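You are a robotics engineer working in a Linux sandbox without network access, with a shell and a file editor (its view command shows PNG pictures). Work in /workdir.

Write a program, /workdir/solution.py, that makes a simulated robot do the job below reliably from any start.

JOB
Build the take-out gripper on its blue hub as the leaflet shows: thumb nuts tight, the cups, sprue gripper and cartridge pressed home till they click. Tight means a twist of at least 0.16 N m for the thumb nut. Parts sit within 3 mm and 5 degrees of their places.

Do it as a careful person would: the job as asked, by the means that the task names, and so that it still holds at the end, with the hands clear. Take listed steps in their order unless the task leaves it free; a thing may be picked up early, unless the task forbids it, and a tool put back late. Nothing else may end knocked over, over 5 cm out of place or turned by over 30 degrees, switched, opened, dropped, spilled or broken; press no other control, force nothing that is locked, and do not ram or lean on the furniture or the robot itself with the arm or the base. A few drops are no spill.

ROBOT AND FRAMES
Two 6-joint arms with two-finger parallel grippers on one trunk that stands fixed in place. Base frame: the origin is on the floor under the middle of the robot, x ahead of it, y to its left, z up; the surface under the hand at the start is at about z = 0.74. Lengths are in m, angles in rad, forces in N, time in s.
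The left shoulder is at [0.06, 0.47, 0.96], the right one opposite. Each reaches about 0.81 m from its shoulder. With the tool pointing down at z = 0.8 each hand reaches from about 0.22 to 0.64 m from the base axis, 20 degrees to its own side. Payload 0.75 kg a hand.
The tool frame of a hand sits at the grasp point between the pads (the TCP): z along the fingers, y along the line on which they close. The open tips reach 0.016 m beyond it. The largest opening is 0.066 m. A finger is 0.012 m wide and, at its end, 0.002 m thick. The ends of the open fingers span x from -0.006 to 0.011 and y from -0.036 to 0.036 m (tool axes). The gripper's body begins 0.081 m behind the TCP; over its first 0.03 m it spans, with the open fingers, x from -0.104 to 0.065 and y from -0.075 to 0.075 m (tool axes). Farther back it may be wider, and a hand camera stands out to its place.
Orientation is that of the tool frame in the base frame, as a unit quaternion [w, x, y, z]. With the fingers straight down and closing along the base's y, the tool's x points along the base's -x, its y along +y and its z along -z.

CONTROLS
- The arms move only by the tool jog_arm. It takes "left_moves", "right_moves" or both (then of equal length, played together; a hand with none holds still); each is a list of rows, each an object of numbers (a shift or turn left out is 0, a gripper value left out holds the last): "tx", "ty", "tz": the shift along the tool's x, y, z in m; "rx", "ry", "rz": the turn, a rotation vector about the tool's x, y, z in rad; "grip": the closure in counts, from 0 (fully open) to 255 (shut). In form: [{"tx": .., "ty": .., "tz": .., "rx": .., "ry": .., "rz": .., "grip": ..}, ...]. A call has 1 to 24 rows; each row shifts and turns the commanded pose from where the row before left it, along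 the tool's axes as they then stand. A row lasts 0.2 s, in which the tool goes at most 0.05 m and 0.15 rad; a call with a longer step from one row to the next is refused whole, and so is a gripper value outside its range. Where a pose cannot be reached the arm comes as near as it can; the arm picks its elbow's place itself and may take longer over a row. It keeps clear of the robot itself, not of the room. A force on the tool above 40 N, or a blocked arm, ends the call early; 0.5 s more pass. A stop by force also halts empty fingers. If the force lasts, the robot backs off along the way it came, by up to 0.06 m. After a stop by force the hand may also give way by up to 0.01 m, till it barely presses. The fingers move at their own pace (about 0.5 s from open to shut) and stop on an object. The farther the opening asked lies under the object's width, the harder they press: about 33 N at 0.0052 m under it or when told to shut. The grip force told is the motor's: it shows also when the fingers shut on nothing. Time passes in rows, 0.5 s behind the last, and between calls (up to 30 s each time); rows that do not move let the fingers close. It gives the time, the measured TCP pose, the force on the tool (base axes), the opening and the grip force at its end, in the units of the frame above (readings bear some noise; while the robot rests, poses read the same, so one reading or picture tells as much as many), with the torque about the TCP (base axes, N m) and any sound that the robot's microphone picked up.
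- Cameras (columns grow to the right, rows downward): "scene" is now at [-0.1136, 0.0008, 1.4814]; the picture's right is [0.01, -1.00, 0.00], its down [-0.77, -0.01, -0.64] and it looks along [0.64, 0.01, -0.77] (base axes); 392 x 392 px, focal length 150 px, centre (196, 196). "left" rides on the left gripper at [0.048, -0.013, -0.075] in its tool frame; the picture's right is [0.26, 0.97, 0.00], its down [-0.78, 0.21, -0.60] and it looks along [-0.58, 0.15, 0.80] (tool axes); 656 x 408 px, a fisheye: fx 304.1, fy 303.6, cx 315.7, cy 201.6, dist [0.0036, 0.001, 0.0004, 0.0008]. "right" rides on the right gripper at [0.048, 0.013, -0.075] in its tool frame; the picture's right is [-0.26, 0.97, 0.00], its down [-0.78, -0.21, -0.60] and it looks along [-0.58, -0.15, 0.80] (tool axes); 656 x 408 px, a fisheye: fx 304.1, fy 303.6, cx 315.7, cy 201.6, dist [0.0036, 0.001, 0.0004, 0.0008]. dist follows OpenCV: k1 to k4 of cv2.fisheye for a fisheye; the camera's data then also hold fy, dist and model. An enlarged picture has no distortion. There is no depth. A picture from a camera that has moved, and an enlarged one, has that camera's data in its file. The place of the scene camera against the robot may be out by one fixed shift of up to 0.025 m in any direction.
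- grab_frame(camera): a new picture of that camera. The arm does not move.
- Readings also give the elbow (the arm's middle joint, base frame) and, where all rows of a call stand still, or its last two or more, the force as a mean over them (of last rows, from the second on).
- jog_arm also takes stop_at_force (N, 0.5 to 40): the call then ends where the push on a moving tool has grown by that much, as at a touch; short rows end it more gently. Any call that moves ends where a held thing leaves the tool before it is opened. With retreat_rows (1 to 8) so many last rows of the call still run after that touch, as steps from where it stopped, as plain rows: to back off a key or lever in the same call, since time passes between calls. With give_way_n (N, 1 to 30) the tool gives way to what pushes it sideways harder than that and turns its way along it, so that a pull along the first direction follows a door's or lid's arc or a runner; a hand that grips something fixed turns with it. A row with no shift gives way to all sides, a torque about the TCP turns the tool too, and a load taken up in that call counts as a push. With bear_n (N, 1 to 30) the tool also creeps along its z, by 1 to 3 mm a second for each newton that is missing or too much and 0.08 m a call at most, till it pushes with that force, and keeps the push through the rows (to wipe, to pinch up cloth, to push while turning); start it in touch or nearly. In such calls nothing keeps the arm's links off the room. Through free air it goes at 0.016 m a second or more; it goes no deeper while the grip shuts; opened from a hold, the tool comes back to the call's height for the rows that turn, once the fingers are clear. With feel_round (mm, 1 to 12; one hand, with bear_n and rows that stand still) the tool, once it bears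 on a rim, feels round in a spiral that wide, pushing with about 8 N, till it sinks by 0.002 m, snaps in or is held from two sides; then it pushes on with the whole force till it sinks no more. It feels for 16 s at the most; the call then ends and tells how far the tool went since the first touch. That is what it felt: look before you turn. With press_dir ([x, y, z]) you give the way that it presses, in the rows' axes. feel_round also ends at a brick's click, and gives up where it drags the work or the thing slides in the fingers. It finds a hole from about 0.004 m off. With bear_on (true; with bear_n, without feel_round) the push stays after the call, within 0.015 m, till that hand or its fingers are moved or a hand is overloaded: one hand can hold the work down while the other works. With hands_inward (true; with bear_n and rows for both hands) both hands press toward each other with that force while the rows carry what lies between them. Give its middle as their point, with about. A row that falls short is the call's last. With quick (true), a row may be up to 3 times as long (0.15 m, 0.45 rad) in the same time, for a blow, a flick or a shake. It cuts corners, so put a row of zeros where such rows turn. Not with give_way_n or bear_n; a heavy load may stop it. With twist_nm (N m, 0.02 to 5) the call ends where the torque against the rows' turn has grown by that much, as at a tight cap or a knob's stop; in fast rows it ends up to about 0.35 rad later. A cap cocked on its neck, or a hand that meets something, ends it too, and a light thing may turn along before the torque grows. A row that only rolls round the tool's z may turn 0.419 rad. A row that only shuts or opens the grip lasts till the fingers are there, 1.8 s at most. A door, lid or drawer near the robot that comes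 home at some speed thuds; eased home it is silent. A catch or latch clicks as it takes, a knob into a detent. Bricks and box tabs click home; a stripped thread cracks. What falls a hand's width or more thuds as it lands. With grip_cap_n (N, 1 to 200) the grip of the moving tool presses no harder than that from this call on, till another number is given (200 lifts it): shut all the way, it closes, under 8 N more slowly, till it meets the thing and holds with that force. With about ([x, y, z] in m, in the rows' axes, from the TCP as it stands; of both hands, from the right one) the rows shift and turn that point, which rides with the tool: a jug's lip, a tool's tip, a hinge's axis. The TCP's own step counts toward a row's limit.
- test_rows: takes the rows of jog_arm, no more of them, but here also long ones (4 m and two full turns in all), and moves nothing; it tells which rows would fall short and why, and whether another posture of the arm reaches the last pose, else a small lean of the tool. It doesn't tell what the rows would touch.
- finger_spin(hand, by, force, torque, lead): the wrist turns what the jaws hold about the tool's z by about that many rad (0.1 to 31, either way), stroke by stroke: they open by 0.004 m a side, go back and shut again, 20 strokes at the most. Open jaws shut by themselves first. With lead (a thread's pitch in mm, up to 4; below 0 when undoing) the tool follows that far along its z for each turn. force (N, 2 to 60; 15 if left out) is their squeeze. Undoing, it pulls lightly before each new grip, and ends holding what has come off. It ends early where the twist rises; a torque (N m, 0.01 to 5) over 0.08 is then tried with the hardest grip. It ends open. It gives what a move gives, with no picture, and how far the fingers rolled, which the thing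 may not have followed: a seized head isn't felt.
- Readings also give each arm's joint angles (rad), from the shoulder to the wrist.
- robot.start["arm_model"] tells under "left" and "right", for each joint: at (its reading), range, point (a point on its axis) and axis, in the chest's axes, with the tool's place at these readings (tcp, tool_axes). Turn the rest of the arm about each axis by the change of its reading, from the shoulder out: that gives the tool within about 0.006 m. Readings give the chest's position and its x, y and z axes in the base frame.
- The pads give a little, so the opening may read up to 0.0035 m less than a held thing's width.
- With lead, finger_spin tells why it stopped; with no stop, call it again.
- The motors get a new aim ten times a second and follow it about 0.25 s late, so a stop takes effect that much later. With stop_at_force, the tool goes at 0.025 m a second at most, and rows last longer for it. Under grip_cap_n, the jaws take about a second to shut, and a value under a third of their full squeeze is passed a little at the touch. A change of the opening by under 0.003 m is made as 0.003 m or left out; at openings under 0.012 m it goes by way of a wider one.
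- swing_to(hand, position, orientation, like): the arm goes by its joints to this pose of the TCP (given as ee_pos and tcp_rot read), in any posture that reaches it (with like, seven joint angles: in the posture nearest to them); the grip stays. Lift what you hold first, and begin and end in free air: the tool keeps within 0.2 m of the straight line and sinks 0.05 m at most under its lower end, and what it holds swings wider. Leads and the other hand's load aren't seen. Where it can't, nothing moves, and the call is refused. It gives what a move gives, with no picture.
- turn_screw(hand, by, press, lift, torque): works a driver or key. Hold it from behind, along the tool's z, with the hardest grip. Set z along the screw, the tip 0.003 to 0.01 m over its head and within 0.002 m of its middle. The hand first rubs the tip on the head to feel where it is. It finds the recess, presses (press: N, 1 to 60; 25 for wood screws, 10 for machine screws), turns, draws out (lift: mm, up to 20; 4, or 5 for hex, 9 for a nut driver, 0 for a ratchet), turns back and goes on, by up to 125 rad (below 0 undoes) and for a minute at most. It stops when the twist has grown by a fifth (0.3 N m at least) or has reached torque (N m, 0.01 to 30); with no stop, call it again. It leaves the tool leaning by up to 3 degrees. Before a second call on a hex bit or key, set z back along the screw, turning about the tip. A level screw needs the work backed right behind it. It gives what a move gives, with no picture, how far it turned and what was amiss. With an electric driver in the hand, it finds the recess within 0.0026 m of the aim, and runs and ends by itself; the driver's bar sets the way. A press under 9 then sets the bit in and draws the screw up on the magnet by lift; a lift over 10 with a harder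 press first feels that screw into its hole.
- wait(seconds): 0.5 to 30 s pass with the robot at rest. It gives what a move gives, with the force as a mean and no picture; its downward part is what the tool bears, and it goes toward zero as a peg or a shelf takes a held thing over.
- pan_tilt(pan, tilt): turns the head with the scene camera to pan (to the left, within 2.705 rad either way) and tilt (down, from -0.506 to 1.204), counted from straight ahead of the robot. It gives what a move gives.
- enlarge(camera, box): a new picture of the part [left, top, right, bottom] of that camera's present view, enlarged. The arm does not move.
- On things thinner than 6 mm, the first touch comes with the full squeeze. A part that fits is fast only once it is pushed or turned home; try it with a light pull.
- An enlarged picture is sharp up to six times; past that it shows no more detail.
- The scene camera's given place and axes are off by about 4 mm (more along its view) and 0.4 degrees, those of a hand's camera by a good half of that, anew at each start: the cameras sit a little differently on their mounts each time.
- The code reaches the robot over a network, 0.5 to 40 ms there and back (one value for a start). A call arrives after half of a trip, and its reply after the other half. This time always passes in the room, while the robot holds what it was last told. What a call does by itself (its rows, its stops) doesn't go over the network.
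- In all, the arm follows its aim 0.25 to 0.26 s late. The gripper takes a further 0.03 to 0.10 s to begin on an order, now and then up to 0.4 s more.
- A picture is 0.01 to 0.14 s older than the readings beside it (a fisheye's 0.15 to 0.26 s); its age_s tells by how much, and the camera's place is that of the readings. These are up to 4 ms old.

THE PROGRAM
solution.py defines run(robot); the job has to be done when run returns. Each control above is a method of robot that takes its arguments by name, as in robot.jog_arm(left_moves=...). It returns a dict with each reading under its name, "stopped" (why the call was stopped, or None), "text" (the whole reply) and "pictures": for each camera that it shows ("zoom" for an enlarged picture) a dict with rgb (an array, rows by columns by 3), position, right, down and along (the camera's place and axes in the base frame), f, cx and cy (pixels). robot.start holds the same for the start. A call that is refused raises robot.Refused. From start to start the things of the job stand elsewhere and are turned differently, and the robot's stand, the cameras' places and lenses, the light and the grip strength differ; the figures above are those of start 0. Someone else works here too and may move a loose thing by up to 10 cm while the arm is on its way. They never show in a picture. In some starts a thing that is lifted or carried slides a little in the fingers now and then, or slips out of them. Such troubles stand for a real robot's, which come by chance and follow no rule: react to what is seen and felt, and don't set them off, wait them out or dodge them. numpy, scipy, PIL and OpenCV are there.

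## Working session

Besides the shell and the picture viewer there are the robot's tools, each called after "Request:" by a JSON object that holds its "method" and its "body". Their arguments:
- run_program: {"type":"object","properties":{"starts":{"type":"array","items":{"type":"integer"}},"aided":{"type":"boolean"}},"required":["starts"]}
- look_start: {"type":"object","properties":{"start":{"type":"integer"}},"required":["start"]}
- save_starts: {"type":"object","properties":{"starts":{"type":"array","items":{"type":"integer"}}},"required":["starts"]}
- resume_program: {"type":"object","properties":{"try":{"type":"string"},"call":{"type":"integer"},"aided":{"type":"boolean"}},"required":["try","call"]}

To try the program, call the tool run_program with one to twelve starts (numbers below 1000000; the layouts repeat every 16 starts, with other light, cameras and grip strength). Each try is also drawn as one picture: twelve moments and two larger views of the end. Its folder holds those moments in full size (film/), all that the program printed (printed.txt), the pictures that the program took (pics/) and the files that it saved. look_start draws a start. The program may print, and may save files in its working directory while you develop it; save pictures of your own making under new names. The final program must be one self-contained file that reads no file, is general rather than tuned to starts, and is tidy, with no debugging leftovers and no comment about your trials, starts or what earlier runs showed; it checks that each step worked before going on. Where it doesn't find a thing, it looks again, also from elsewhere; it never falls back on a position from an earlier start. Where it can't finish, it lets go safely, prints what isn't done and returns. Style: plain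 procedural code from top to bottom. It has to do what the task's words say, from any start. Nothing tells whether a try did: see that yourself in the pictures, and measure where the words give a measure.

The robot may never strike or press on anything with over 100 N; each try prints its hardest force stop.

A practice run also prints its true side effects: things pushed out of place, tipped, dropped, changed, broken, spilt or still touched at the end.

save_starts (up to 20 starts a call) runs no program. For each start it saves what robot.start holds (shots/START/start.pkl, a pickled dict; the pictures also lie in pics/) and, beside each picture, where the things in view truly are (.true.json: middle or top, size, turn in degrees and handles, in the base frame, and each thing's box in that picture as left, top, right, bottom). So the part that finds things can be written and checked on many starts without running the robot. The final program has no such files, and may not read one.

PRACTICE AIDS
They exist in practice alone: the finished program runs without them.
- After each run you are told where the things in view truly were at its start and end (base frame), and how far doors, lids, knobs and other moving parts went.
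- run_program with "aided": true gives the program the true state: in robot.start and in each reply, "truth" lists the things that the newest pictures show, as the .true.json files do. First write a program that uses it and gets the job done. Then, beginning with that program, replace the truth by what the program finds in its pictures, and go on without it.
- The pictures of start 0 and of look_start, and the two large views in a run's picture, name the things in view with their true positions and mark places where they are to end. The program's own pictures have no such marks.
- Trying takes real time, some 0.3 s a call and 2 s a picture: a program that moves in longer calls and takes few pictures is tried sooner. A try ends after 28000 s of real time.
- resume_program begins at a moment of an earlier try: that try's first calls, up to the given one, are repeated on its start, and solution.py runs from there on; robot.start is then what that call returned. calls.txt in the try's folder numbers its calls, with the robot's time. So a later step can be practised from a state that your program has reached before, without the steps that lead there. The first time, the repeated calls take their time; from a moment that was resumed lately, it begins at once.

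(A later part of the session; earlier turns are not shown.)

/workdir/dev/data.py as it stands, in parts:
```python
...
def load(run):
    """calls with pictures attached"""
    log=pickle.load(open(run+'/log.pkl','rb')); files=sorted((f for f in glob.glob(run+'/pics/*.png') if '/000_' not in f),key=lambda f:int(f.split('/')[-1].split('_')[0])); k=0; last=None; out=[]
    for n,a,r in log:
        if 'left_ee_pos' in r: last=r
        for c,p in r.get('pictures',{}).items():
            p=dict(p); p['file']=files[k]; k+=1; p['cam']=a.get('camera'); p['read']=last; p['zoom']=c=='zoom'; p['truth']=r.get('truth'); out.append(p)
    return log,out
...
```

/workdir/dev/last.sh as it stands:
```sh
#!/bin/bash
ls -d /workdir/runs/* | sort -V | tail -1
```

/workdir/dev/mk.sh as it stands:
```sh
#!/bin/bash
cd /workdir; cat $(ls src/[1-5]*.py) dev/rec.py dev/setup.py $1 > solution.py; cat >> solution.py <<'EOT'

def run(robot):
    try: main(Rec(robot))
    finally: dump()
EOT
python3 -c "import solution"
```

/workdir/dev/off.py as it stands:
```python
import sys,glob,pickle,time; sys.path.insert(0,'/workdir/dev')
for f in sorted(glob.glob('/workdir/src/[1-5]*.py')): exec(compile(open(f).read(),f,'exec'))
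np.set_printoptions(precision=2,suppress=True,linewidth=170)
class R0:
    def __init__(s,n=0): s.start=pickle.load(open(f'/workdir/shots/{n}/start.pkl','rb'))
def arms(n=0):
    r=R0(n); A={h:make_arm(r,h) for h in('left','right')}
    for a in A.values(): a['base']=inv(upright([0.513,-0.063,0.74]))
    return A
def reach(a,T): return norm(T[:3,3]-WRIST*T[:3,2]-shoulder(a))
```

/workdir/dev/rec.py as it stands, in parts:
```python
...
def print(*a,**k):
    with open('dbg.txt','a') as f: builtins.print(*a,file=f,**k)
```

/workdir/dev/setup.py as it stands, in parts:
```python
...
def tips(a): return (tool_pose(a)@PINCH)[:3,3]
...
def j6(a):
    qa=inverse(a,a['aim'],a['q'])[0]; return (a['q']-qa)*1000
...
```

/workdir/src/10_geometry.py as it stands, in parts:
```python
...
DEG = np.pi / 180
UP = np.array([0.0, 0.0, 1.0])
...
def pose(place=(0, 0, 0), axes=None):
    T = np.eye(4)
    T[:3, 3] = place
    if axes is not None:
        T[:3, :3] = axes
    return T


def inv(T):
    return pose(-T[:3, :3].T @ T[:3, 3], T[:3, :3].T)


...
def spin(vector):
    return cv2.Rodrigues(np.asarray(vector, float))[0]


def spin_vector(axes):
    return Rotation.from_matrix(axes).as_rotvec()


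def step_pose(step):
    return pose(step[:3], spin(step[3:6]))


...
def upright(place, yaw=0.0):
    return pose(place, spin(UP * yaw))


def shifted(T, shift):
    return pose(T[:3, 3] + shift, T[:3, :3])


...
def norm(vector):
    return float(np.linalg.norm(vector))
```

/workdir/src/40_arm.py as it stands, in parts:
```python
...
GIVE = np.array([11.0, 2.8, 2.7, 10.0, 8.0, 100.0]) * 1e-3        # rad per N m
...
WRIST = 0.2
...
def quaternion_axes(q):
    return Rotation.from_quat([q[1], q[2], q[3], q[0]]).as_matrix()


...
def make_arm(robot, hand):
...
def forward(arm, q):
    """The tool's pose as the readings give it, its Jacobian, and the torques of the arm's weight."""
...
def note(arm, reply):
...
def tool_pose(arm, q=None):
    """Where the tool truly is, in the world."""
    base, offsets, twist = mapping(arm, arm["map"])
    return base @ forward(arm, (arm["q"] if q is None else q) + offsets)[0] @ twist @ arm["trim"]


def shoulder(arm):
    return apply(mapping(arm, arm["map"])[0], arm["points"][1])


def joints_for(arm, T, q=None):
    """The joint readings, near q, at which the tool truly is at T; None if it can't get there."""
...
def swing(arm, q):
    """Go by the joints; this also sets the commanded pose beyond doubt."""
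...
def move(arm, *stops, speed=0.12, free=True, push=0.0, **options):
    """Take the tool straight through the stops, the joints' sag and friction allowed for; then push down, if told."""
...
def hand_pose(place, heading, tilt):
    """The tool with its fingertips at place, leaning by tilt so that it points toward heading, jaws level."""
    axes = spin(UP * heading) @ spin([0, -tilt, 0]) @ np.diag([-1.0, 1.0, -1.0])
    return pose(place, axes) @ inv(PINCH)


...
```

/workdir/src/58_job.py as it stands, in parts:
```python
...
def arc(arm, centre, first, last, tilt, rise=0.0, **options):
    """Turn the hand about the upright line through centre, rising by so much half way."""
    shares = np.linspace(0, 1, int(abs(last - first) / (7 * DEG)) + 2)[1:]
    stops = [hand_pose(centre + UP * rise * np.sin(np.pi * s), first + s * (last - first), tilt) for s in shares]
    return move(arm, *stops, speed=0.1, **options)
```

```bash
cd /workdir; cat > dev/t18.py <<'EOF'
exec(open('/workdir/dev/off.py').read())
np.set_printoptions(precision=1,suppress=True,linewidth=220)
L=pickle.load(open(sys.argv[1]+'/log.pkl','rb')); hand='right'; a=arms(0)[hand]; aim=None
step=int(sys.argv[4]) if len(sys.argv)>4 else 1
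for i,(name,k,r) in enumerate(L):
    if name=='swing_to' and k['hand']==hand: aim=pose(k['position'],quaternion_axes(k['orientation']))
    elif name=='jog_arm' and hand+'_moves' in k and aim is not None:
        for row in k[hand+'_moves']: aim=aim@step_pose(np.array([row.get(x,0) for x in('tx','ty','tz','rx','ry','rz')],float))
    else: continue
    note(a,r); T=forward(a,a['q'])[0]
    if int(sys.argv[2])<=i+1<=int(sys.argv[3]) and i%step==0:
        ex=[l[:150] for l in r['text'].splitlines() if not l.startswith(('left','right','chest','head','clock'))]
        print(i+1,len(k.get('right_moves',[])),'q',a['q']*1000,'pos-aim',(T-aim)[:3,3]*1000,'rot',spin_vector(T[:3,:3]@aim[:3,:3].T)*1000,'F',a['force'],ex)
EOF
python3 dev/t18.py runs/020_start0 522 540; python3 dev/t18.py runs/020_start0 20 520 22
```

```text
522 3 q [ 799.7  988.   670.   -37.8 1448.9   35.4] pos-aim [-3.   1.2 -8.6] rot [-18.3   0.5   2.5] F [ 5.   3.3 -0. ] []
523 14 q [  802.5   951.3   739.8   -33.4  1424.1 -1537.1] pos-aim [ -5.9   0.6 -18.4] rot [-32.9  17.1  -4.6] F [5.4 5.2 0.3] []
524 3 q [  802.5   947.7   744.5   -30.6  1425.4 -1537.3] pos-aim [ -6.9   0.3 -17.8] rot [-32.8  20.8  -4.8] F [ 4.5  4.4 -0.2] []
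525 15 q [ 797.   986.6  659.4  -42.5 1429.9   31.1] pos-aim [ 3.1  4.1 -4.2] rot [  0.9 -24.    4.9] F [10.8  7.7 -1.7] []
526 3 q [ 798.3  984.5  652.7  -41.4 1441.6   31.5] pos-aim [ 2.   4.3 -1.1] rot [ -0.4 -21.2   5.3] F [-4.  -3.4  0.4] []
527 14 q [  802.8   951.5   736.4   -31.8  1428.2 -1539.8] pos-aim [ -6.1   1.  -17.6] rot [-32.   17.9  -2.7] F [ 3.5  2.9 -1.7] []
528 3 q [  803.3   946.2   744.8   -31.7  1425.6 -1539.6] pos-aim [ -6.9   0.6 -17. ] rot [-32.2  18.3  -2.4] F [3.8 3.9 0.4] []
529 15 q [ 796.7  990.8  650.4  -41.8 1435.7   33.1] pos-aim [ 3.4  4.3 -4. ] rot [  0.7 -22.7   2.4] F [ 9.3  6.5 -1.9] []
530 3 q [ 794.4  989.3  647.2  -43.3 1423.6   33. ] pos-aim [ 6.9  5.4 -1.9] rot [ 11.6 -35.6   0.6] F [1.3 1.2 0.4] []
531 15 q [  805.2   892.1   852.9   -39.6  1320.7 -1525. ] pos-aim [ -6.3   0.9 -17.3] rot [  1.1 -22.3 -10.6] F [ 6.7  5.9 -0.2] []
532 3 q [  805.7   885.8   865.8   -39.8  1313.5 -1524.1] pos-aim [ -7.3   0.3 -17.6] rot [  1.5 -22.7 -10.7] F [ 4.   4.  -0.2] []
533 15 q [ 799.1  920.3  790.8  -48.9 1313.9   45.4] pos-aim [ 3.3  3.5 -4.2] rot [ 31.8 -65.7  -1.5] F [ 9.8  6.2 -2.8] []
534 3 q [ 796.4  919.7  795.3  -49.  1298.9   47.5] pos-aim [ 5.8  3.8 -4.9] rot [ 39.8 -73.4  -5.6] F [3.1 3.4 0.6] []
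535 15 q [  806.8   892.2   845.7   -39.7  1328.2 -1526.3] pos-aim [ -6.7   1.3 -18.3] rot [  2.2 -26.3  -9.9] F [ 4.8  3.9 -1.5] []
537 3 q [  806.5   890.2   849.5   -38.8  1332.2 -1528.5] pos-aim [ -7.7   0.1 -18.4] rot [ -1.6 -21.7  -8.3] F [ 3.3  3.  -0.3] []
538 6 q [  809.    904.7   824.1   -40.   1339.7 -1133.3] pos-aim [-6.7 -0.5 -6. ] rot [  3.7 -30.9   6.6] F [-2.5 -3.6  5.3] []
539 6 q [ 810.6  908.6  816.   -38.1 1321.4 -741.3] pos-aim [-5.2  4.  -5.5] rot [ 21.8 -44.6   9.2] F [ 1.1 -0.2  0.1] []
540 6 q [ 806.6  920.2  791.6  -39.7 1315.7 -352.4] pos-aim [-0.4  6.6 -4.4] rot [ 34.4 -58.4   9.5] F [ 6.   4.6 -0.4] []
45 3 q [ 609.2 -361.5 2101.4  -34.8 1388.3  630.2] pos-aim [-1.3 -2.8 -4.7] rot [-11.8  15.3   4.6] F [-0.1 -0.1 -0.6] []
67 10 q [ 620.  -355.9 2089.3  -34.3 1376.7  641.1] pos-aim [ 1.1  0.3 -5. ] rot [-4.   8.6 -0.3] F [2.6 1.4 0.9] []
111 4 q [ 796.6  948.9  725.9  -28.3 1440.6 -755.9] pos-aim [ -5.5  -5.9 -29.2] rot [-39.7  38.2  -1.2] F [ 0.9  0.1 -1.9] []
133 5 q [1024.9  800.  1383.2  -21.   615.6  -13.8] pos-aim [ -3.8  -6.4 -10. ] rot [-22.   12.9   2.3] F [-2.5 -4.   1.3] []
155 3 q [ 636.5 1031.4  601.9  175.2 1241.1 -699.7] pos-aim [ -5.9  -1.7 -25.1] rot [-27.1  35.2   3.1] F [ 0.   0.4 -1. ] []
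177 3 q [ 761.6 1048.2  595.3 -236.8 1244.1  730.5] pos-aim [ -2.1  -5.3 -12.8] rot [-18.6  19.8  -0.4] F [-4.9 -5.3  0.2] []
199 12 q [ 639.  1037.3  612.8  167.6 1237.  -683.6] pos-aim [ -6.7  -1.8 -12.8] rot [-20.4  20.2  -6.8] F [-6.6 -5.5 -0.8] []
221 3 q [ 637.1 1038.1  608.6  170.6 1235.7 -691.1] pos-aim [ -5.7  -2.2 -12.4] rot [-18.9  18.8  -4.1] F [-4.1 -3.   1.1] []
243 13 q [ 763.3 1041.9  605.6 -239.  1235.2  732.9] pos-aim [ -2.5  -4.5 -11.8] rot [-16.   15.    1.2] F [-4.  -4.5 -2. ] []
265 3 q [ 761.9 1042.2  598.8 -242.2 1239.3  733.9] pos-aim [ -1.6  -5.9 -10.1] rot [-19.9  14.6  -3.1] F [-1.6 -2.2  0.4] []
287 12 q [ 639.2 1034.9  610.9  171.3 1241.4 -688.7] pos-aim [ -7.   -2.  -10.9] rot [-20.3  20.9  -3.6] F [-7.8 -5.5  0.2] []
309 3 q [ 636.8 1040.2  598.6  168.8 1247.7 -690.9] pos-aim [ -4.8  -3.2 -10.3] rot [-21.5  17.5  -3.5] F [-3.6 -2.8  1.4] []
331 13 q [ 766.4 1030.1  620.7 -239.4 1236.7  732.5] pos-aim [-5.4 -4.7 -9.7] rot [-20.4  18.7   4.1] F [-6.8 -6.   0.1] []
353 12 q [ 636.5 1031.7  612.7  172.5 1241.  -693.6] pos-aim [-5.6 -4.5 -9.6] rot [-23.5  17.9  -0.5] F [-7.4 -5.5 -0.3] []
397 2 q [1048.7  865.9 1229.7  -32.7 1030.2   28.5] pos-aim [ -0.3 -10.9  -8.6] rot [-29.4   7.   -2. ] F [-4.3 -5.5  1.9] []
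419 14 q [  801.8   946.7   744.9   -34.8  1432.5 -1537.4] pos-aim [ -3.2  -7.6 -20.2] rot [-40.3  25.2  -7.5] F [ 0.3  0.4 -1.4] []
441 3 q [  801.7   942.4   748.5   -30.5  1425.6 -1537.7] pos-aim [ -3.7  -5.3 -18.7] rot [-33.7  19.4  -6.6] F [ 2.5  2.5 -0.9] []
463 15 q [ 794.1  979.1  679.8  -34.5 1464.8   21.2] pos-aim [-3.9 -4.1 -6.4] rot [-30.1  13.3  10.5] F [-6.9 -8.2  0.9] []
485 14 q [  800.    953.7   729.4   -33.   1437.  -1537.6] pos-aim [ -4.3  -3.1 -18.9] rot [-36.4  21.3  -6.8] F [ 3.9  4.3 -1.5] []
507 3 q [  800.9   946.2   746.5   -32.9  1425.5 -1542.6] pos-aim [ -5.9  -1.6 -18.3] rot [-35.6  18.8  -1.2] F [ 1.4  0.9 -1. ] []
```

```bash
cd /workdir; cat > dev/e12.py <<'EOF'
def main(robot):
    a=make_arm(robot,'right'); a['base']=inv(upright([0.515,-0.065,0.74]))
    swing(a,joints_for(a,hand_pose([-0.20,-0.15,0.2],40*DEG,5*DEG)))
    def rep(name,c): print(name,(tips(a)-c)*1000,'lag',j6(a))
    for name,c in (('A',np.array([-0.2,-0.15,0.2])),('B',np.array([-0.06,-0.02,0.15]))):
        swing(a,joints_for(a,hand_pose(c,45*DEG,0),a['q'])); print('reach',norm(tool_pose(a)[:3,3]+UP*0.2-shoulder(a)),a['q'])
        for k in range(10):
            arc(a,c,45*DEG,135*DEG,0,free=False); arc(a,c,135*DEG,45*DEG,0,free=False); rep(name,c)
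    c=np.array([0.042,0,0.16])
    for tilt in (31,37):
        T=hand_pose(c,90*DEG,tilt*DEG); aside=np.array([-0.002,0.0024,0])
        swing(a,joints_for(a,shifted(T,UP*0.01),a['q'])); print('reach',norm(T[:3,3]-T[:3,2]*0.2-shoulder(a)),a['q'])
        for k in range(10):
            swing(a,joints_for(a,shifted(T,UP*0.008+aside),a['q'])); swing(a,joints_for(a,T,a['q'])); rep('swing',c)
        for k in range(10):
            move(a,shifted(T,UP*0.006+aside),shifted(T,UP*0.002),T,speed=0.015,free=False,rests=2); rep('jog',c)
EOF
dev/mk.sh dev/e12.py
```

```text
(no output)
```

Request:
{"method": "run_program", "body": {"starts": [0], "aided": true}}

```text
start 0: the program ran to its end; ended at 214 s after 105 calls; force stops 0; side effects: none; picture: runs/021_start0/film.png
truly, at the start (base frame, m): cup rail middle [0.547, 0.144, 0.771], turned -85.0 degrees; cup rail middle [0.592, 0.13, 0.771], turned -87.0 degrees; thumb nut middle [0.424, 0.143, 0.747], turned -73.0 degrees; suction cup middle [0.513, -0.211, 0.763], turned -86.0 degrees; suction cup middle [0.518, -0.275, 0.763], turned -86.0 degrees; thumb nut middle [0.487, 0.082, 0.747], turned -64.0 degrees; suction cup middle [0.577, -0.207, 0.763], turned -86.0 degrees; suction cup middle [0.581, -0.271, 0.763], turned -86.0 degrees; sprue gripper middle [0.375, -0.142, 0.78], turned -89.0 degrees; vacuum cartridge middle [0.376, -0.21, 0.771], turned -89.0 degrees; parts block middle [0.376, -0.176, 0.749], turned -89.0 degrees; peg board middle [0.547, -0.241, 0.748], turned -86.0 degrees
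truly, at the end (base frame, m): cup rail middle [0.547, 0.144, 0.771], turned -85.0 degrees; cup rail middle [0.592, 0.13, 0.771], turned -87.0 degrees; thumb nut middle [0.424, 0.143, 0.747], turned -73.0 degrees; thumb nut middle [0.487, 0.082, 0.747], turned -64.0 degrees; sprue gripper middle [0.375, -0.142, 0.78], turned -89.0 degrees; vacuum cartridge middle [0.376, -0.21, 0.771], turned -89.0 degrees; gripper leaflet middle [0.738, 0.037, 0.873], turned -92.0 degrees; peg board middle [0.547, -0.241, 0.748], turned -86.0 degrees; parts block middle [0.376, -0.176, 0.749], turned -89.0 degrees
```

```bash
cd /workdir; cat $(dev/last.sh)/dbg.txt | cut -c1-200 | head -120
```

```text
reach 0.4111766005642496 [ 0.79  0.07  1.85 -0.    1.22  0.01]
A [ 0.48  0.44 -0.29] lag [ 5.99  7.16 14.83 -1.19  1.22 -5.69]
A [ 0.45  0.91 -0.13] lag [ 6.77  6.93 14.52 -0.84  0.22 -5.36]
A [0.79 1.01 0.23] lag [ 6.91  7.1  13.01 -1.9   0.96 -8.46]
A [-0.74  2.19  0.51] lag [10.44  6.74 12.52  1.18  2.85 -2.37]
A [-0.34  2.37  0.03] lag [ 7.98 11.55  8.04 -0.22  4.61 -1.97]
A [-2.29  1.88  0.52] lag [10.39  7.19 11.99  0.61  4.75 -1.83]
A [-1.16  2.95  0.52] lag [12.05 10.75  7.36 -2.66  3.92  1.55]
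A [-0.03  4.34  0.38] lag [13.29 11.75  6.49 -4.08  1.75  3.41]
A [-0.    3.76  1.  ] lag [14.24 10.23  6.25 -2.95  4.13  6.95]
A [-0.58  4.06  1.26] lag [12.61 11.42  3.8  -1.85  8.45  0.69]
reach 0.5721304956750517 [ 0.77  0.79  0.87  0.    1.49 -0.01]
B [-1.23  0.89 -0.15] lag [ 6.73 12.44 12.99 -2.51  2.39 -8.46]
B [-0.94  2.08 -0.02] lag [ 7.87 13.11 11.27 -2.52 -0.8  -2.66]
B [-1.93  2.15 -0.03] lag [ 9.05 12.33 12.77 -2.06  0.85 -4.39]
B [-1.18  2.41 -0.26] lag [ 8.5  20.85 -2.24 -2.25 11.28 -1.85]
B [-0.06  2.68  0.96] lag [ 9.42 15.91  2.77 -2.43  2.78 -1.2 ]
B [0.22 2.79 0.55] lag [ 7.15 17.41  1.37 -2.08  2.52 -1.61]
B [-0.64  3.28  0.02] lag [ 8.89 20.76 -3.07 -2.14  7.56 -1.66]
B [-0.58  4.04  0.63] lag [ 9.82 21.91 -7.27 -2.25  9.11 -1.19]
B [0.52 6.46 0.97] lag [ 11.43  25.14 -14.47  -1.97   4.28  -2.2 ]
B [-0.12  5.31  0.68] lag [  9.98  24.91 -13.05   0.05   8.75  -0.19]
reach 0.5926770941991499 [ 0.54  0.96  0.58  0.47  1.33 -1.08]
swing [-0.51  1.7   7.18] lag [ 6.9  33.75 -4.1  -7.37  8.71  7.76]
swing [-0.31  1.73  2.16] lag [ 6.52 12.56  8.29 -6.42  8.02  7.62]
swing [-0.92  0.93 -1.44] lag [ 7.07 10.66  6.69 -9.27  0.63  3.79]
swing [-0.66  0.62 -2.3 ] lag [ 5.38 10.58 10.72 -5.17 -2.5   0.14]
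swing [-0.67  0.55 -3.75] lag [ 5.3   9.44 17.87 -4.32 -8.36 -4.33]
swing [-0.17  0.85  0.55] lag [ 6.2   6.83  8.59 -8.29 -2.48  1.95]
swing [-0.54  1.1   0.07] lag [ 5.06 45.25 -3.5  -3.53  7.56  1.45]
swing [-0.77  0.98 -0.6 ] lag [ 7.31  7.02 11.23 -9.76 -3.3   5.56]
swing [-0.65  1.02 -4.61] lag [  6.51  10.91  17.43  -6.13 -10.2   -2.98]
swing [-0.92  0.59 -2.26] lag [ 5.68 10.07 11.3  -5.7  -1.88  2.38]
jog [ 0.46  0.08 -1.52] lag [ 3.98 10.66  8.26 -5.94 -2.98 -1.2 ]
jog [-0.01  0.26 -1.84] lag [ 4.22  8.97 12.95 -4.23 -5.31 -0.44]
jog [ 0.85 -0.15  0.27] lag [  4.59   9.62   3.43 -10.66   0.22   8.01]
jog [-1.11 -0.69 -5.3 ] lag [  4.62   4.67  31.11  -5.78 -13.83  -2.37]
jog [-0.88  0.23 -0.79] lag [ 6.07 10.96  3.48 -9.89  5.38  8.5 ]
jog [ 0.19  0.37 -2.64] lag [ 3.9  11.75 10.4  -3.28 -4.83 -0.76]
jog [-0.2   1.14  2.11] lag [ 5.34 12.6  -7.05 -5.58  9.46  7.65]
jog [ 0.2   0.74 -1.31] lag [ 5.37 13.82  1.03 -7.5   1.31  4.36]
jog [-0.9   0.35 -2.61] lag [ 4.86 19.06 -5.66 -5.91 11.46  6.38]
jog [-0.59  0.5  -6.35] lag [ 5.24 20.22  4.34 -5.84  0.35  1.58]
reach 0.5809873904539752 [ 0.51  0.9   0.74  0.59  1.22 -1.19]
swing [-1.36  0.9  -0.52] lag [ 5.83 11.58  2.49 -5.65  6.44  7.33]
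swing [-0.59  1.4   0.36] lag [ 6.62 10.17  2.69 -7.03  1.68  7.1 ]
swing [-0.58  1.12  1.04] lag [ 6.7   3.47 13.7  -6.61 -6.54  2.25]
swing [-0.47  0.87  0.95] lag [ 6.27  7.12  6.16 -8.4   0.12  3.31]
swing [-0.61  1.09  0.78] lag [ 5.88  8.05  5.87 -5.4   0.61 -1.18]
swing [-0.63  1.13  1.02] lag [ 6.31 10.76 -1.15 -8.33  6.27  3.6 ]
swing [-0.95  1.14  0.18] lag [ 5.77  7.38  9.62 -3.22 -1.41 -1.55]
swing [-0.64  0.99  0.76] lag [ 6.08  5.56 10.71 -5.62 -3.25  3.5 ]
swing [0.07 0.93 1.08] lag [ 5.56  7.51  5.94 -6.5  -1.74  2.08]
swing [-0.69  1.2   0.31] lag [ 7.08  5.64 11.35 -7.74 -4.83 -0.85]
jog [-0.49 -0.5  -3.64] lag [ 3.3  18.28 -1.21 -6.63  9.03  8.17]
jog [-0.17  0.24 -1.45] lag [  5.68  11.57   4.22 -10.67   1.07   7.52]
jog [-0.22  0.54 -0.81] lag [ 4.89 11.65  3.59 -6.05  1.89  3.82]
jog [-0.53  0.79 -1.54] lag [ 5.56 10.69  7.91 -5.47 -1.63 -0.96]
jog [-0.69  1.25  0.07] lag [ 5.02 11.19  3.16 -1.69  2.96 -0.98]
jog [-0.67  0.48 -1.67] lag [ 4.53 12.18  5.78 -3.69  2.05 -3.43]
jog [-0.39  0.11 -0.49] lag [  5.29  12.39  -0.68 -10.76   7.19   3.76]
jog [-1.18  0.79  0.19] lag [ 5.97  7.75  7.66 -6.03  1.98  0.48]
jog [0.35 0.66 0.26] lag [ 5.1  12.17 -1.18 -8.37  3.54  0.6 ]
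jog [0.83 0.19 0.26] lag [ 2.83 17.1  -9.92 -5.57 11.04  1.35]
```

```bash
cd /workdir; cat > dev/t19.py <<'EOF'
exec(open('/workdir/dev/off.py').read())
np.set_printoptions(precision=1,suppress=True,linewidth=220)
def run(run,hand,alpha,rnd=None):
    L=pickle.load(open(run+'/log.pkl','rb')); a=arms(0)[hand]; aim=None; out=[]
    for i,(name,k,r) in enumerate(L):
        if name=='swing_to' and k['hand']==hand: aim=pose(k['position'],quaternion_axes(k['orientation']))
        elif name=='jog_arm' and hand+'_moves' in k and aim is not None:
            for row in k[hand+'_moves']:
                s=np.array([row.get(x,0) for x in('tx','ty','tz','rx','ry','rz')],float)
                if rnd: s=np.round(s,rnd)
                aim=aim@pose(spin(alpha*s[3:])@s[:3],spin(s[3:]))
            if r['stopped']: aim=None
        else: continue
        if aim is None: continue
        note(a,r); T,J,w=forward(a,a['q']); T=forward(a,a['q']-GIVE*w)[0]
        out.append((T-aim)[:3,3]*1000)
    return np.array(out)
for alpha in (0,0.02,0.05,0.25,0.5):
    print(alpha,[run('runs/'+r,h,alpha).std(0) for r,h in (('019_start0','right'),('019_start1','left'),('016_start0','left'))], run('runs/021_start0','right',alpha)[[3,21,24,42]].ravel())
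L=pickle.load(open('runs/021_start0/log.pkl','rb'))
for i in (4,5): print(np.array([[row.get(x,0) for x in('tx','ty','tz','rx','ry','rz')] for row in L[i][1]['right_moves']])[[0,1,2,6,-3,-2,-1]]*1000)
EOF
python3 dev/t19.py
```

```text
0 [array([1.7, 2.2, 5.2]), array([1.6, 1.8, 5. ]), array([2.2, 2.6, 7.7])] [-2.7  0.   0.9 -3.1  3.   2.5 -2.8  1.9  5.7 -1.7  6.2  6.7]
0.02 [array([1.7, 2.2, 5.2]), array([1.7, 1.8, 5. ]), array([2.3, 2.6, 7.7])] [-2.8  0.1  0.9 -3.2  3.4  2.6 -2.7  1.9  5.7 -1.5  6.6  6.7]
0.05 [array([1.8, 2.2, 5.2]), array([1.8, 1.9, 5. ]), array([2.4, 2.7, 7.7])] [-2.8  0.2  0.9 -3.2  4.2  2.6 -2.7  2.   5.7 -1.2  7.2  6.8]
0.25 [array([3.1, 4.6, 5.5]), array([3.9, 4.9, 5.7]), array([5.6, 5. , 7.7])] [-2.8  0.7  0.9 -3.6  9.1  2.6 -2.4  2.5  5.7  0.8 11.6  6.9]
0.5 [array([5.4, 8.8, 6.6]), array([7. , 9.6, 7.8]), array([10.6,  9. ,  8. ])] [-2.8  1.4  0.9 -4.  15.2  2.7 -2.1  3.1  5.6  3.4 17.1  7.2]
[[   5.1    1.3   -2.5   -4.8    1.2 -131.1]
 [  -0.3    3.3    0.    -0.2   -0.  -128.8]
 [   0.     0.4    0.    -0.     0.  -120.8]
 [   0.     0.4    0.    -0.     0.  -120.8]
 [   0.     0.4    0.    -0.     0.  -120.8]
 [   0.     0.4    0.    -0.     0.  -120.8]
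 [   0.     0.     0.     0.     0.     0. ]]
[[  0.9  -5.4   2.4   2.    4.6 131.1]
 [  0.   -0.4   0.    0.    0.  120.8]
 [  0.   -0.4   0.    0.    0.  120.8]
 [  0.   -0.4   0.    0.    0.  120.8]
 [  0.   -0.4   0.    0.    0.  120.8]
 [  0.   -0.4   0.    0.    0.  120.8]
 [  0.    0.    0.    0.    0.    0. ]]
```

```bash
cd /workdir; cat >> dev/t19.py <<'EOF'
print()
for rnd in (None,5,4,3):
    o=run('runs/021_start0','right',0,rnd); print(rnd,o[[3,21,24,42]].ravel())
o=run('runs/021_start0','right',0); print(o[2:22].T)
o=run('runs/020_start0','right',0); print(len(o)); print(np.array([o[k:k+24].mean(0) for k in range(0,len(o)-24,24)]).T)
EOF
python3 dev/t19.py | tail -11
```

```text
None [-2.7  0.   0.9 -3.1  3.   2.5 -2.8  1.9  5.7 -1.7  6.2  6.7]
5 [-2.8  0.   0.9 -3.3  2.9  2.5 -2.8  1.8  5.7 -2.   5.8  6.8]
4 [-2.8 -0.3  0.9 -2.6 -0.9  1.4 -2.8  1.5  5.6 -2.3  2.1  5.2]
3 [-1.6 -0.3  0.9  2.6  1.7  2.6 -2.4  0.6  4.7  0.6 -5.1  5.5]
[[ 2.8 -2.7  2.6 -2.8  2.5 -2.5  2.4 -4.   2.1 -2.5  2.4 -4.1  3.1 -3.   2.3 -2.6  2.1 -3.3  2.7 -3.1]
 [ 0.6  0.   0.4  0.5  0.8  0.6  1.1  1.8  1.2  1.6  2.   1.5  2.8  2.6  2.1  3.2  3.7  3.3  3.8  3. ]
 [-1.   0.9 -1.   1.1 -0.9  1.5 -1.1  1.7 -0.2  1.3 -0.2  1.7 -0.6  1.8 -0.3  1.7 -0.3  2.3  0.3  2.5]]
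436
[[-0.4  0.3 -0.4 -0.5 -0.3 -0.5 -0.6 -0.6 -0.7 -0.8 -0.7  0.1  0.5  0.1 -0.1 -0.6 -0.6  1.8]
 [ 0.5  1.1  2.1  0.9  0.2  0.1 -0.1 -0.2 -0.4 -0.4 -0.6 -1.3 -2.4 -1.5 -0.7  0.3  2.2  5.8]
 [ 4.8  1.   4.2  6.1  7.8  9.   9.4  9.7 10.3 11.5 11.1 10.   5.7  4.5  4.5  4.8  4.7  8.4]]
```

```bash
cd /workdir; cat > dev/t20.py <<'EOF'
exec(open('/workdir/dev/off.py').read())
np.set_printoptions(precision=1,suppress=True,linewidth=220)
L=pickle.load(open(sys.argv[1]+'/log.pkl','rb')); hand='right'; a=arms(0)[hand]; aim=None; lo,hi=int(sys.argv[2]),int(sys.argv[3]); big=[]
for i,(name,k,r) in enumerate(L):
    rs=[]
    if name=='swing_to' and k['hand']==hand: aim=pose(k['position'],quaternion_axes(k['orientation']))
    elif name=='jog_arm' and hand+'_moves' in k and aim is not None:
        for row in k[hand+'_moves']:
            aim=aim@step_pose(np.round([row.get(x,0) for x in('tx','ty','tz','rx','ry','rz')],4)); rs.append(norm(aim[:3,3]-WRIST*aim[:3,2]-a['points'][1]))
    else: continue
    note(a,r); T=forward(a,a['q'])[0]
    if rs: big.append((round(max(rs)*1000,1),i+1))
    if lo<=i+1<=hi and len(rs)>4: print(i+1,'reach',np.array([max(rs),rs[-1],norm(T[:3,3]-WRIST*T[:3,2]-a['points'][1])])*1000,'pos-aim',(T-aim)[:3,3]*1000,'rot',spin_vector(T[:3,:3]@aim[:3,:3].T)*1000)
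print(sorted([b for b in big if b[1]<hi])[-12:]); print(a['range'].T*100)
for q3 in (0.2,0.25,0.3,0.4,0.5,0.6,0.7,0.8):
    T=forward(a,np.array([0.8,1,q3,0,1.3,0]))[0]; print(q3,round(1000*norm(T[:3,3]-WRIST*T[:3,2]-a['points'][1]),1),end='; ')
EOF
python3 dev/t20.py runs/020_start0 515 536
```

```text
515 reach [587.9 584.9 583.6] pos-aim [ -2.   -6.8 -24.6] rot [-40.4  24.7  -7.1]
517 reach [590.3 590.3 590.3] pos-aim [  4.9  -3.8 -12.6] rot [-17.7  -7.5   1.9]
519 reach [588.1 585.1 585.2] pos-aim [ -1.   -5.7 -24.6] rot [-41.8  23.   -3.1]
521 reach [590.4 590.4 589.5] pos-aim [  5.4  -3.9 -12.4] rot [-13.7 -12.4   2.2]
523 reach [587.8 584.8 583.6] pos-aim [ -1.5  -5.8 -25.3] rot [-38.9  20.2  -6.9]
525 reach [590.5 590.5 589.6] pos-aim [  7.3  -2.5 -11.3] rot [ -5.1 -21.    2.7]
527 reach [588.  585.  583.9] pos-aim [ -1.6  -5.7 -24.6] rot [-38.   21.1  -5. ]
529 reach [590.7 590.7 590.2] pos-aim [  7.6  -2.7 -11.2] rot [ -5.3 -19.7   0.1]
531 reach [590.1 585.2 573.4] pos-aim [ -1.7  -6.2 -24.5] rot [ -5. -19. -13.]
533 reach [590.9 590.9 579.1] pos-aim [  7.6  -3.8 -11.5] rot [ 25.7 -62.7  -3.8]
535 reach [591.  587.  574.1] pos-aim [ -2.   -6.  -25.7] rot [ -4.  -23.  -12.4]
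[(595.0, 184), (595.1, 170), (595.1, 171), (595.6, 153), (595.8, 144), (597.3, 150), (598.0, 152), (598.9, 146), (599.2, 147), (599.7, 149), (599.9, 148), (600.3, 151)]
[[-305.4 -181.5    3.5 -305.4 -183.3 -305.4]
 [ 305.4  122.2  310.7  305.4  219.9  305.4]]
0.2 605.6; 0.25 605.4; 0.3 604.8; 0.4 602.5; 0.5 598.7; 0.6 593.4; 0.7 586.6; 0.8 578.3; 
```

```bash
cd /workdir; cat > dev/t21.py <<'EOF'
exec(open('/workdir/dev/off.py').read())
np.set_printoptions(precision=1,suppress=True,linewidth=220)
def track(run,f):
    L=pickle.load(open(run+'/log.pkl','rb')); hand='right'; a=arms(0)[hand]; aim=None; out={}
    for i,(name,k,r) in enumerate(L):
        if name=='swing_to' and k['hand']==hand: aim=pose(k['position'],quaternion_axes(k['orientation']))
        elif name=='jog_arm' and hand+'_moves' in k and aim is not None:
            for row in k[hand+'_moves']: aim=aim@step_pose(f(np.array([row.get(x,0) for x in('tx','ty','tz','rx','ry','rz')],float)))
        else: continue
        note(a,r); T=forward(a,a['q'])[0]; out[i+1]=(np.r_[(T-aim)[:3,3],spin_vector(T[:3,:3]@aim[:3,:3].T)]*1000,len(k.get('right_moves',[])))
    return out
for name,f in (('exact',lambda s:s),('r4',lambda s:np.round(s,4)),('r4/3',lambda s:np.r_[np.round(s[:3],4),np.round(s[3:],3)]),('r4/-',lambda s:np.r_[np.round(s[:3],4),s[3:]])):
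    o=track('runs/020_start0',f); print(name)
    for lo,hi in ((156,378),(412,530)):
        ks=[k for k in o if lo<k<hi and o[k][1]>10][1::2]; A=np.array([o[k][0] for k in ks]); n=len(A)//4
        print('  ',*[A[j*n:(j+1)*n].mean(0) for j in range(4)])
L=pickle.load(open('runs/020_start0/log.pkl','rb'))
for i in (523,531): print(np.array([[row.get(x,0) for x in('tx','ty','tz','rx','ry','rz')] for row in L[i-1][1]['right_moves']])[[0,1,2,6,-2]]*1000, L[i-1][2]['clock']-L[i-2][2]['clock'])
EOF
python3 dev/t21.py; ls runs/020_start0 | head -5; sed -n 531p runs/020_start0/calls.txt
```

```text
exact
   [ -2.1  -4.6 -12.2 -14.6  16.2   1.2] [ -3.2  -4.6 -11.2 -18.1  18.4  -0.9] [ -3.4  -4.8 -10.1 -20.4  17.9   1.2] [ -4.3  -4.6  -9.  -20.3  17.    4.7]
   [ -2.6  -6.9 -20.4 -38.7  21.9  -7.4] [ -3.   -4.6 -19.8 -36.2  19.8  -7. ] [ -4.1  -2.6 -19.1 -35.2  19.1  -6. ] [ -5.6  -0.3 -18.2 -34.3  19.8  -4.8]
r4
   [ -1.2  -4.7 -12.8 -14.9  16.4   1.1] [ -2.2  -4.1 -13.5 -19.4  18.8  -1.1] [ -2.6  -3.8 -13.4 -22.3  18.1   1.4] [ -3.8  -2.8 -13.  -23.3  17.8   4.8]
   [ -1.6  -6.  -24.9 -42.1  23.4  -7.9] [ -1.   -6.  -24.9 -40.3  21.7  -8.3] [ -1.1  -6.  -24.9 -40.2  21.6  -7.8] [ -1.5  -6.1 -24.9 -40.1  22.8  -7. ]
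r4/3
   [ -1.6  -3.9 -12.8 -16.6  21.4  19.7] [ -2.2  -3.1 -13.6  -1.2  20.1  29.6] [ -2.1  -2.5 -13.4  17.1  13.4  40.8] [ -2.8  -1.2 -13.   43.9   4.   58.2]
   [ -1.1  -9.6 -25.3  35.1  10.6  54.9] [ -0.7  -9.4 -25.4  34.6  11.7  56.9] [ -1.   -9.3 -25.4  34.4  16.7  60.7] [ -1.4  -9.1 -25.3  31.8  21.6  62.6]
r4/-
   [ -1.2  -4.7 -12.8 -14.6  16.2   1.2] [ -2.2  -4.1 -13.6 -18.1  18.4  -0.9] [ -2.6  -3.8 -13.4 -20.4  17.9   1.2] [ -3.8  -2.8 -13.  -20.3  17.    4.7]
   [ -1.6  -5.9 -25.  -38.7  21.9  -7.4] [ -0.9  -5.9 -25.  -36.2  19.8  -7. ] [ -1.   -6.  -25.  -35.2  19.1  -6. ] [ -1.4  -6.1 -25.  -34.3  19.8  -4.8]
[[   2.7    0.2  -10.5   -0.7   -6.3 -136.2]
 [  -1.1   -2.2    0.     1.2   -7.3 -116.7]
 [   0.     0.4   -0.    -0.2   -0.2 -120.8]
 [   0.     0.4   -0.    -0.2   -0.2 -120.9]
 [   0.     0.4    0.    -0.2   -0.2 -120.9]] 3.400000000000091
[[  -3.5   -1.8  -13.3    2.   -29.2  -71.5]
 [   7.6    0.2    2.8   -5.6   30.   -61.5]
 [  -2.5    0.1   -0.     1.9  -12.7 -120.8]
 [   0.     0.4   -0.    -0.2   -0.2 -120.9]
 [   0.     0.4    0.    -0.2   -0.2 -120.9]] 3.5
calls.txt
d0034_0.jpg
d0038_1.jpg
d0048_2.jpg
d0052_3.jpg
531 1121.7 s jog_arm
```

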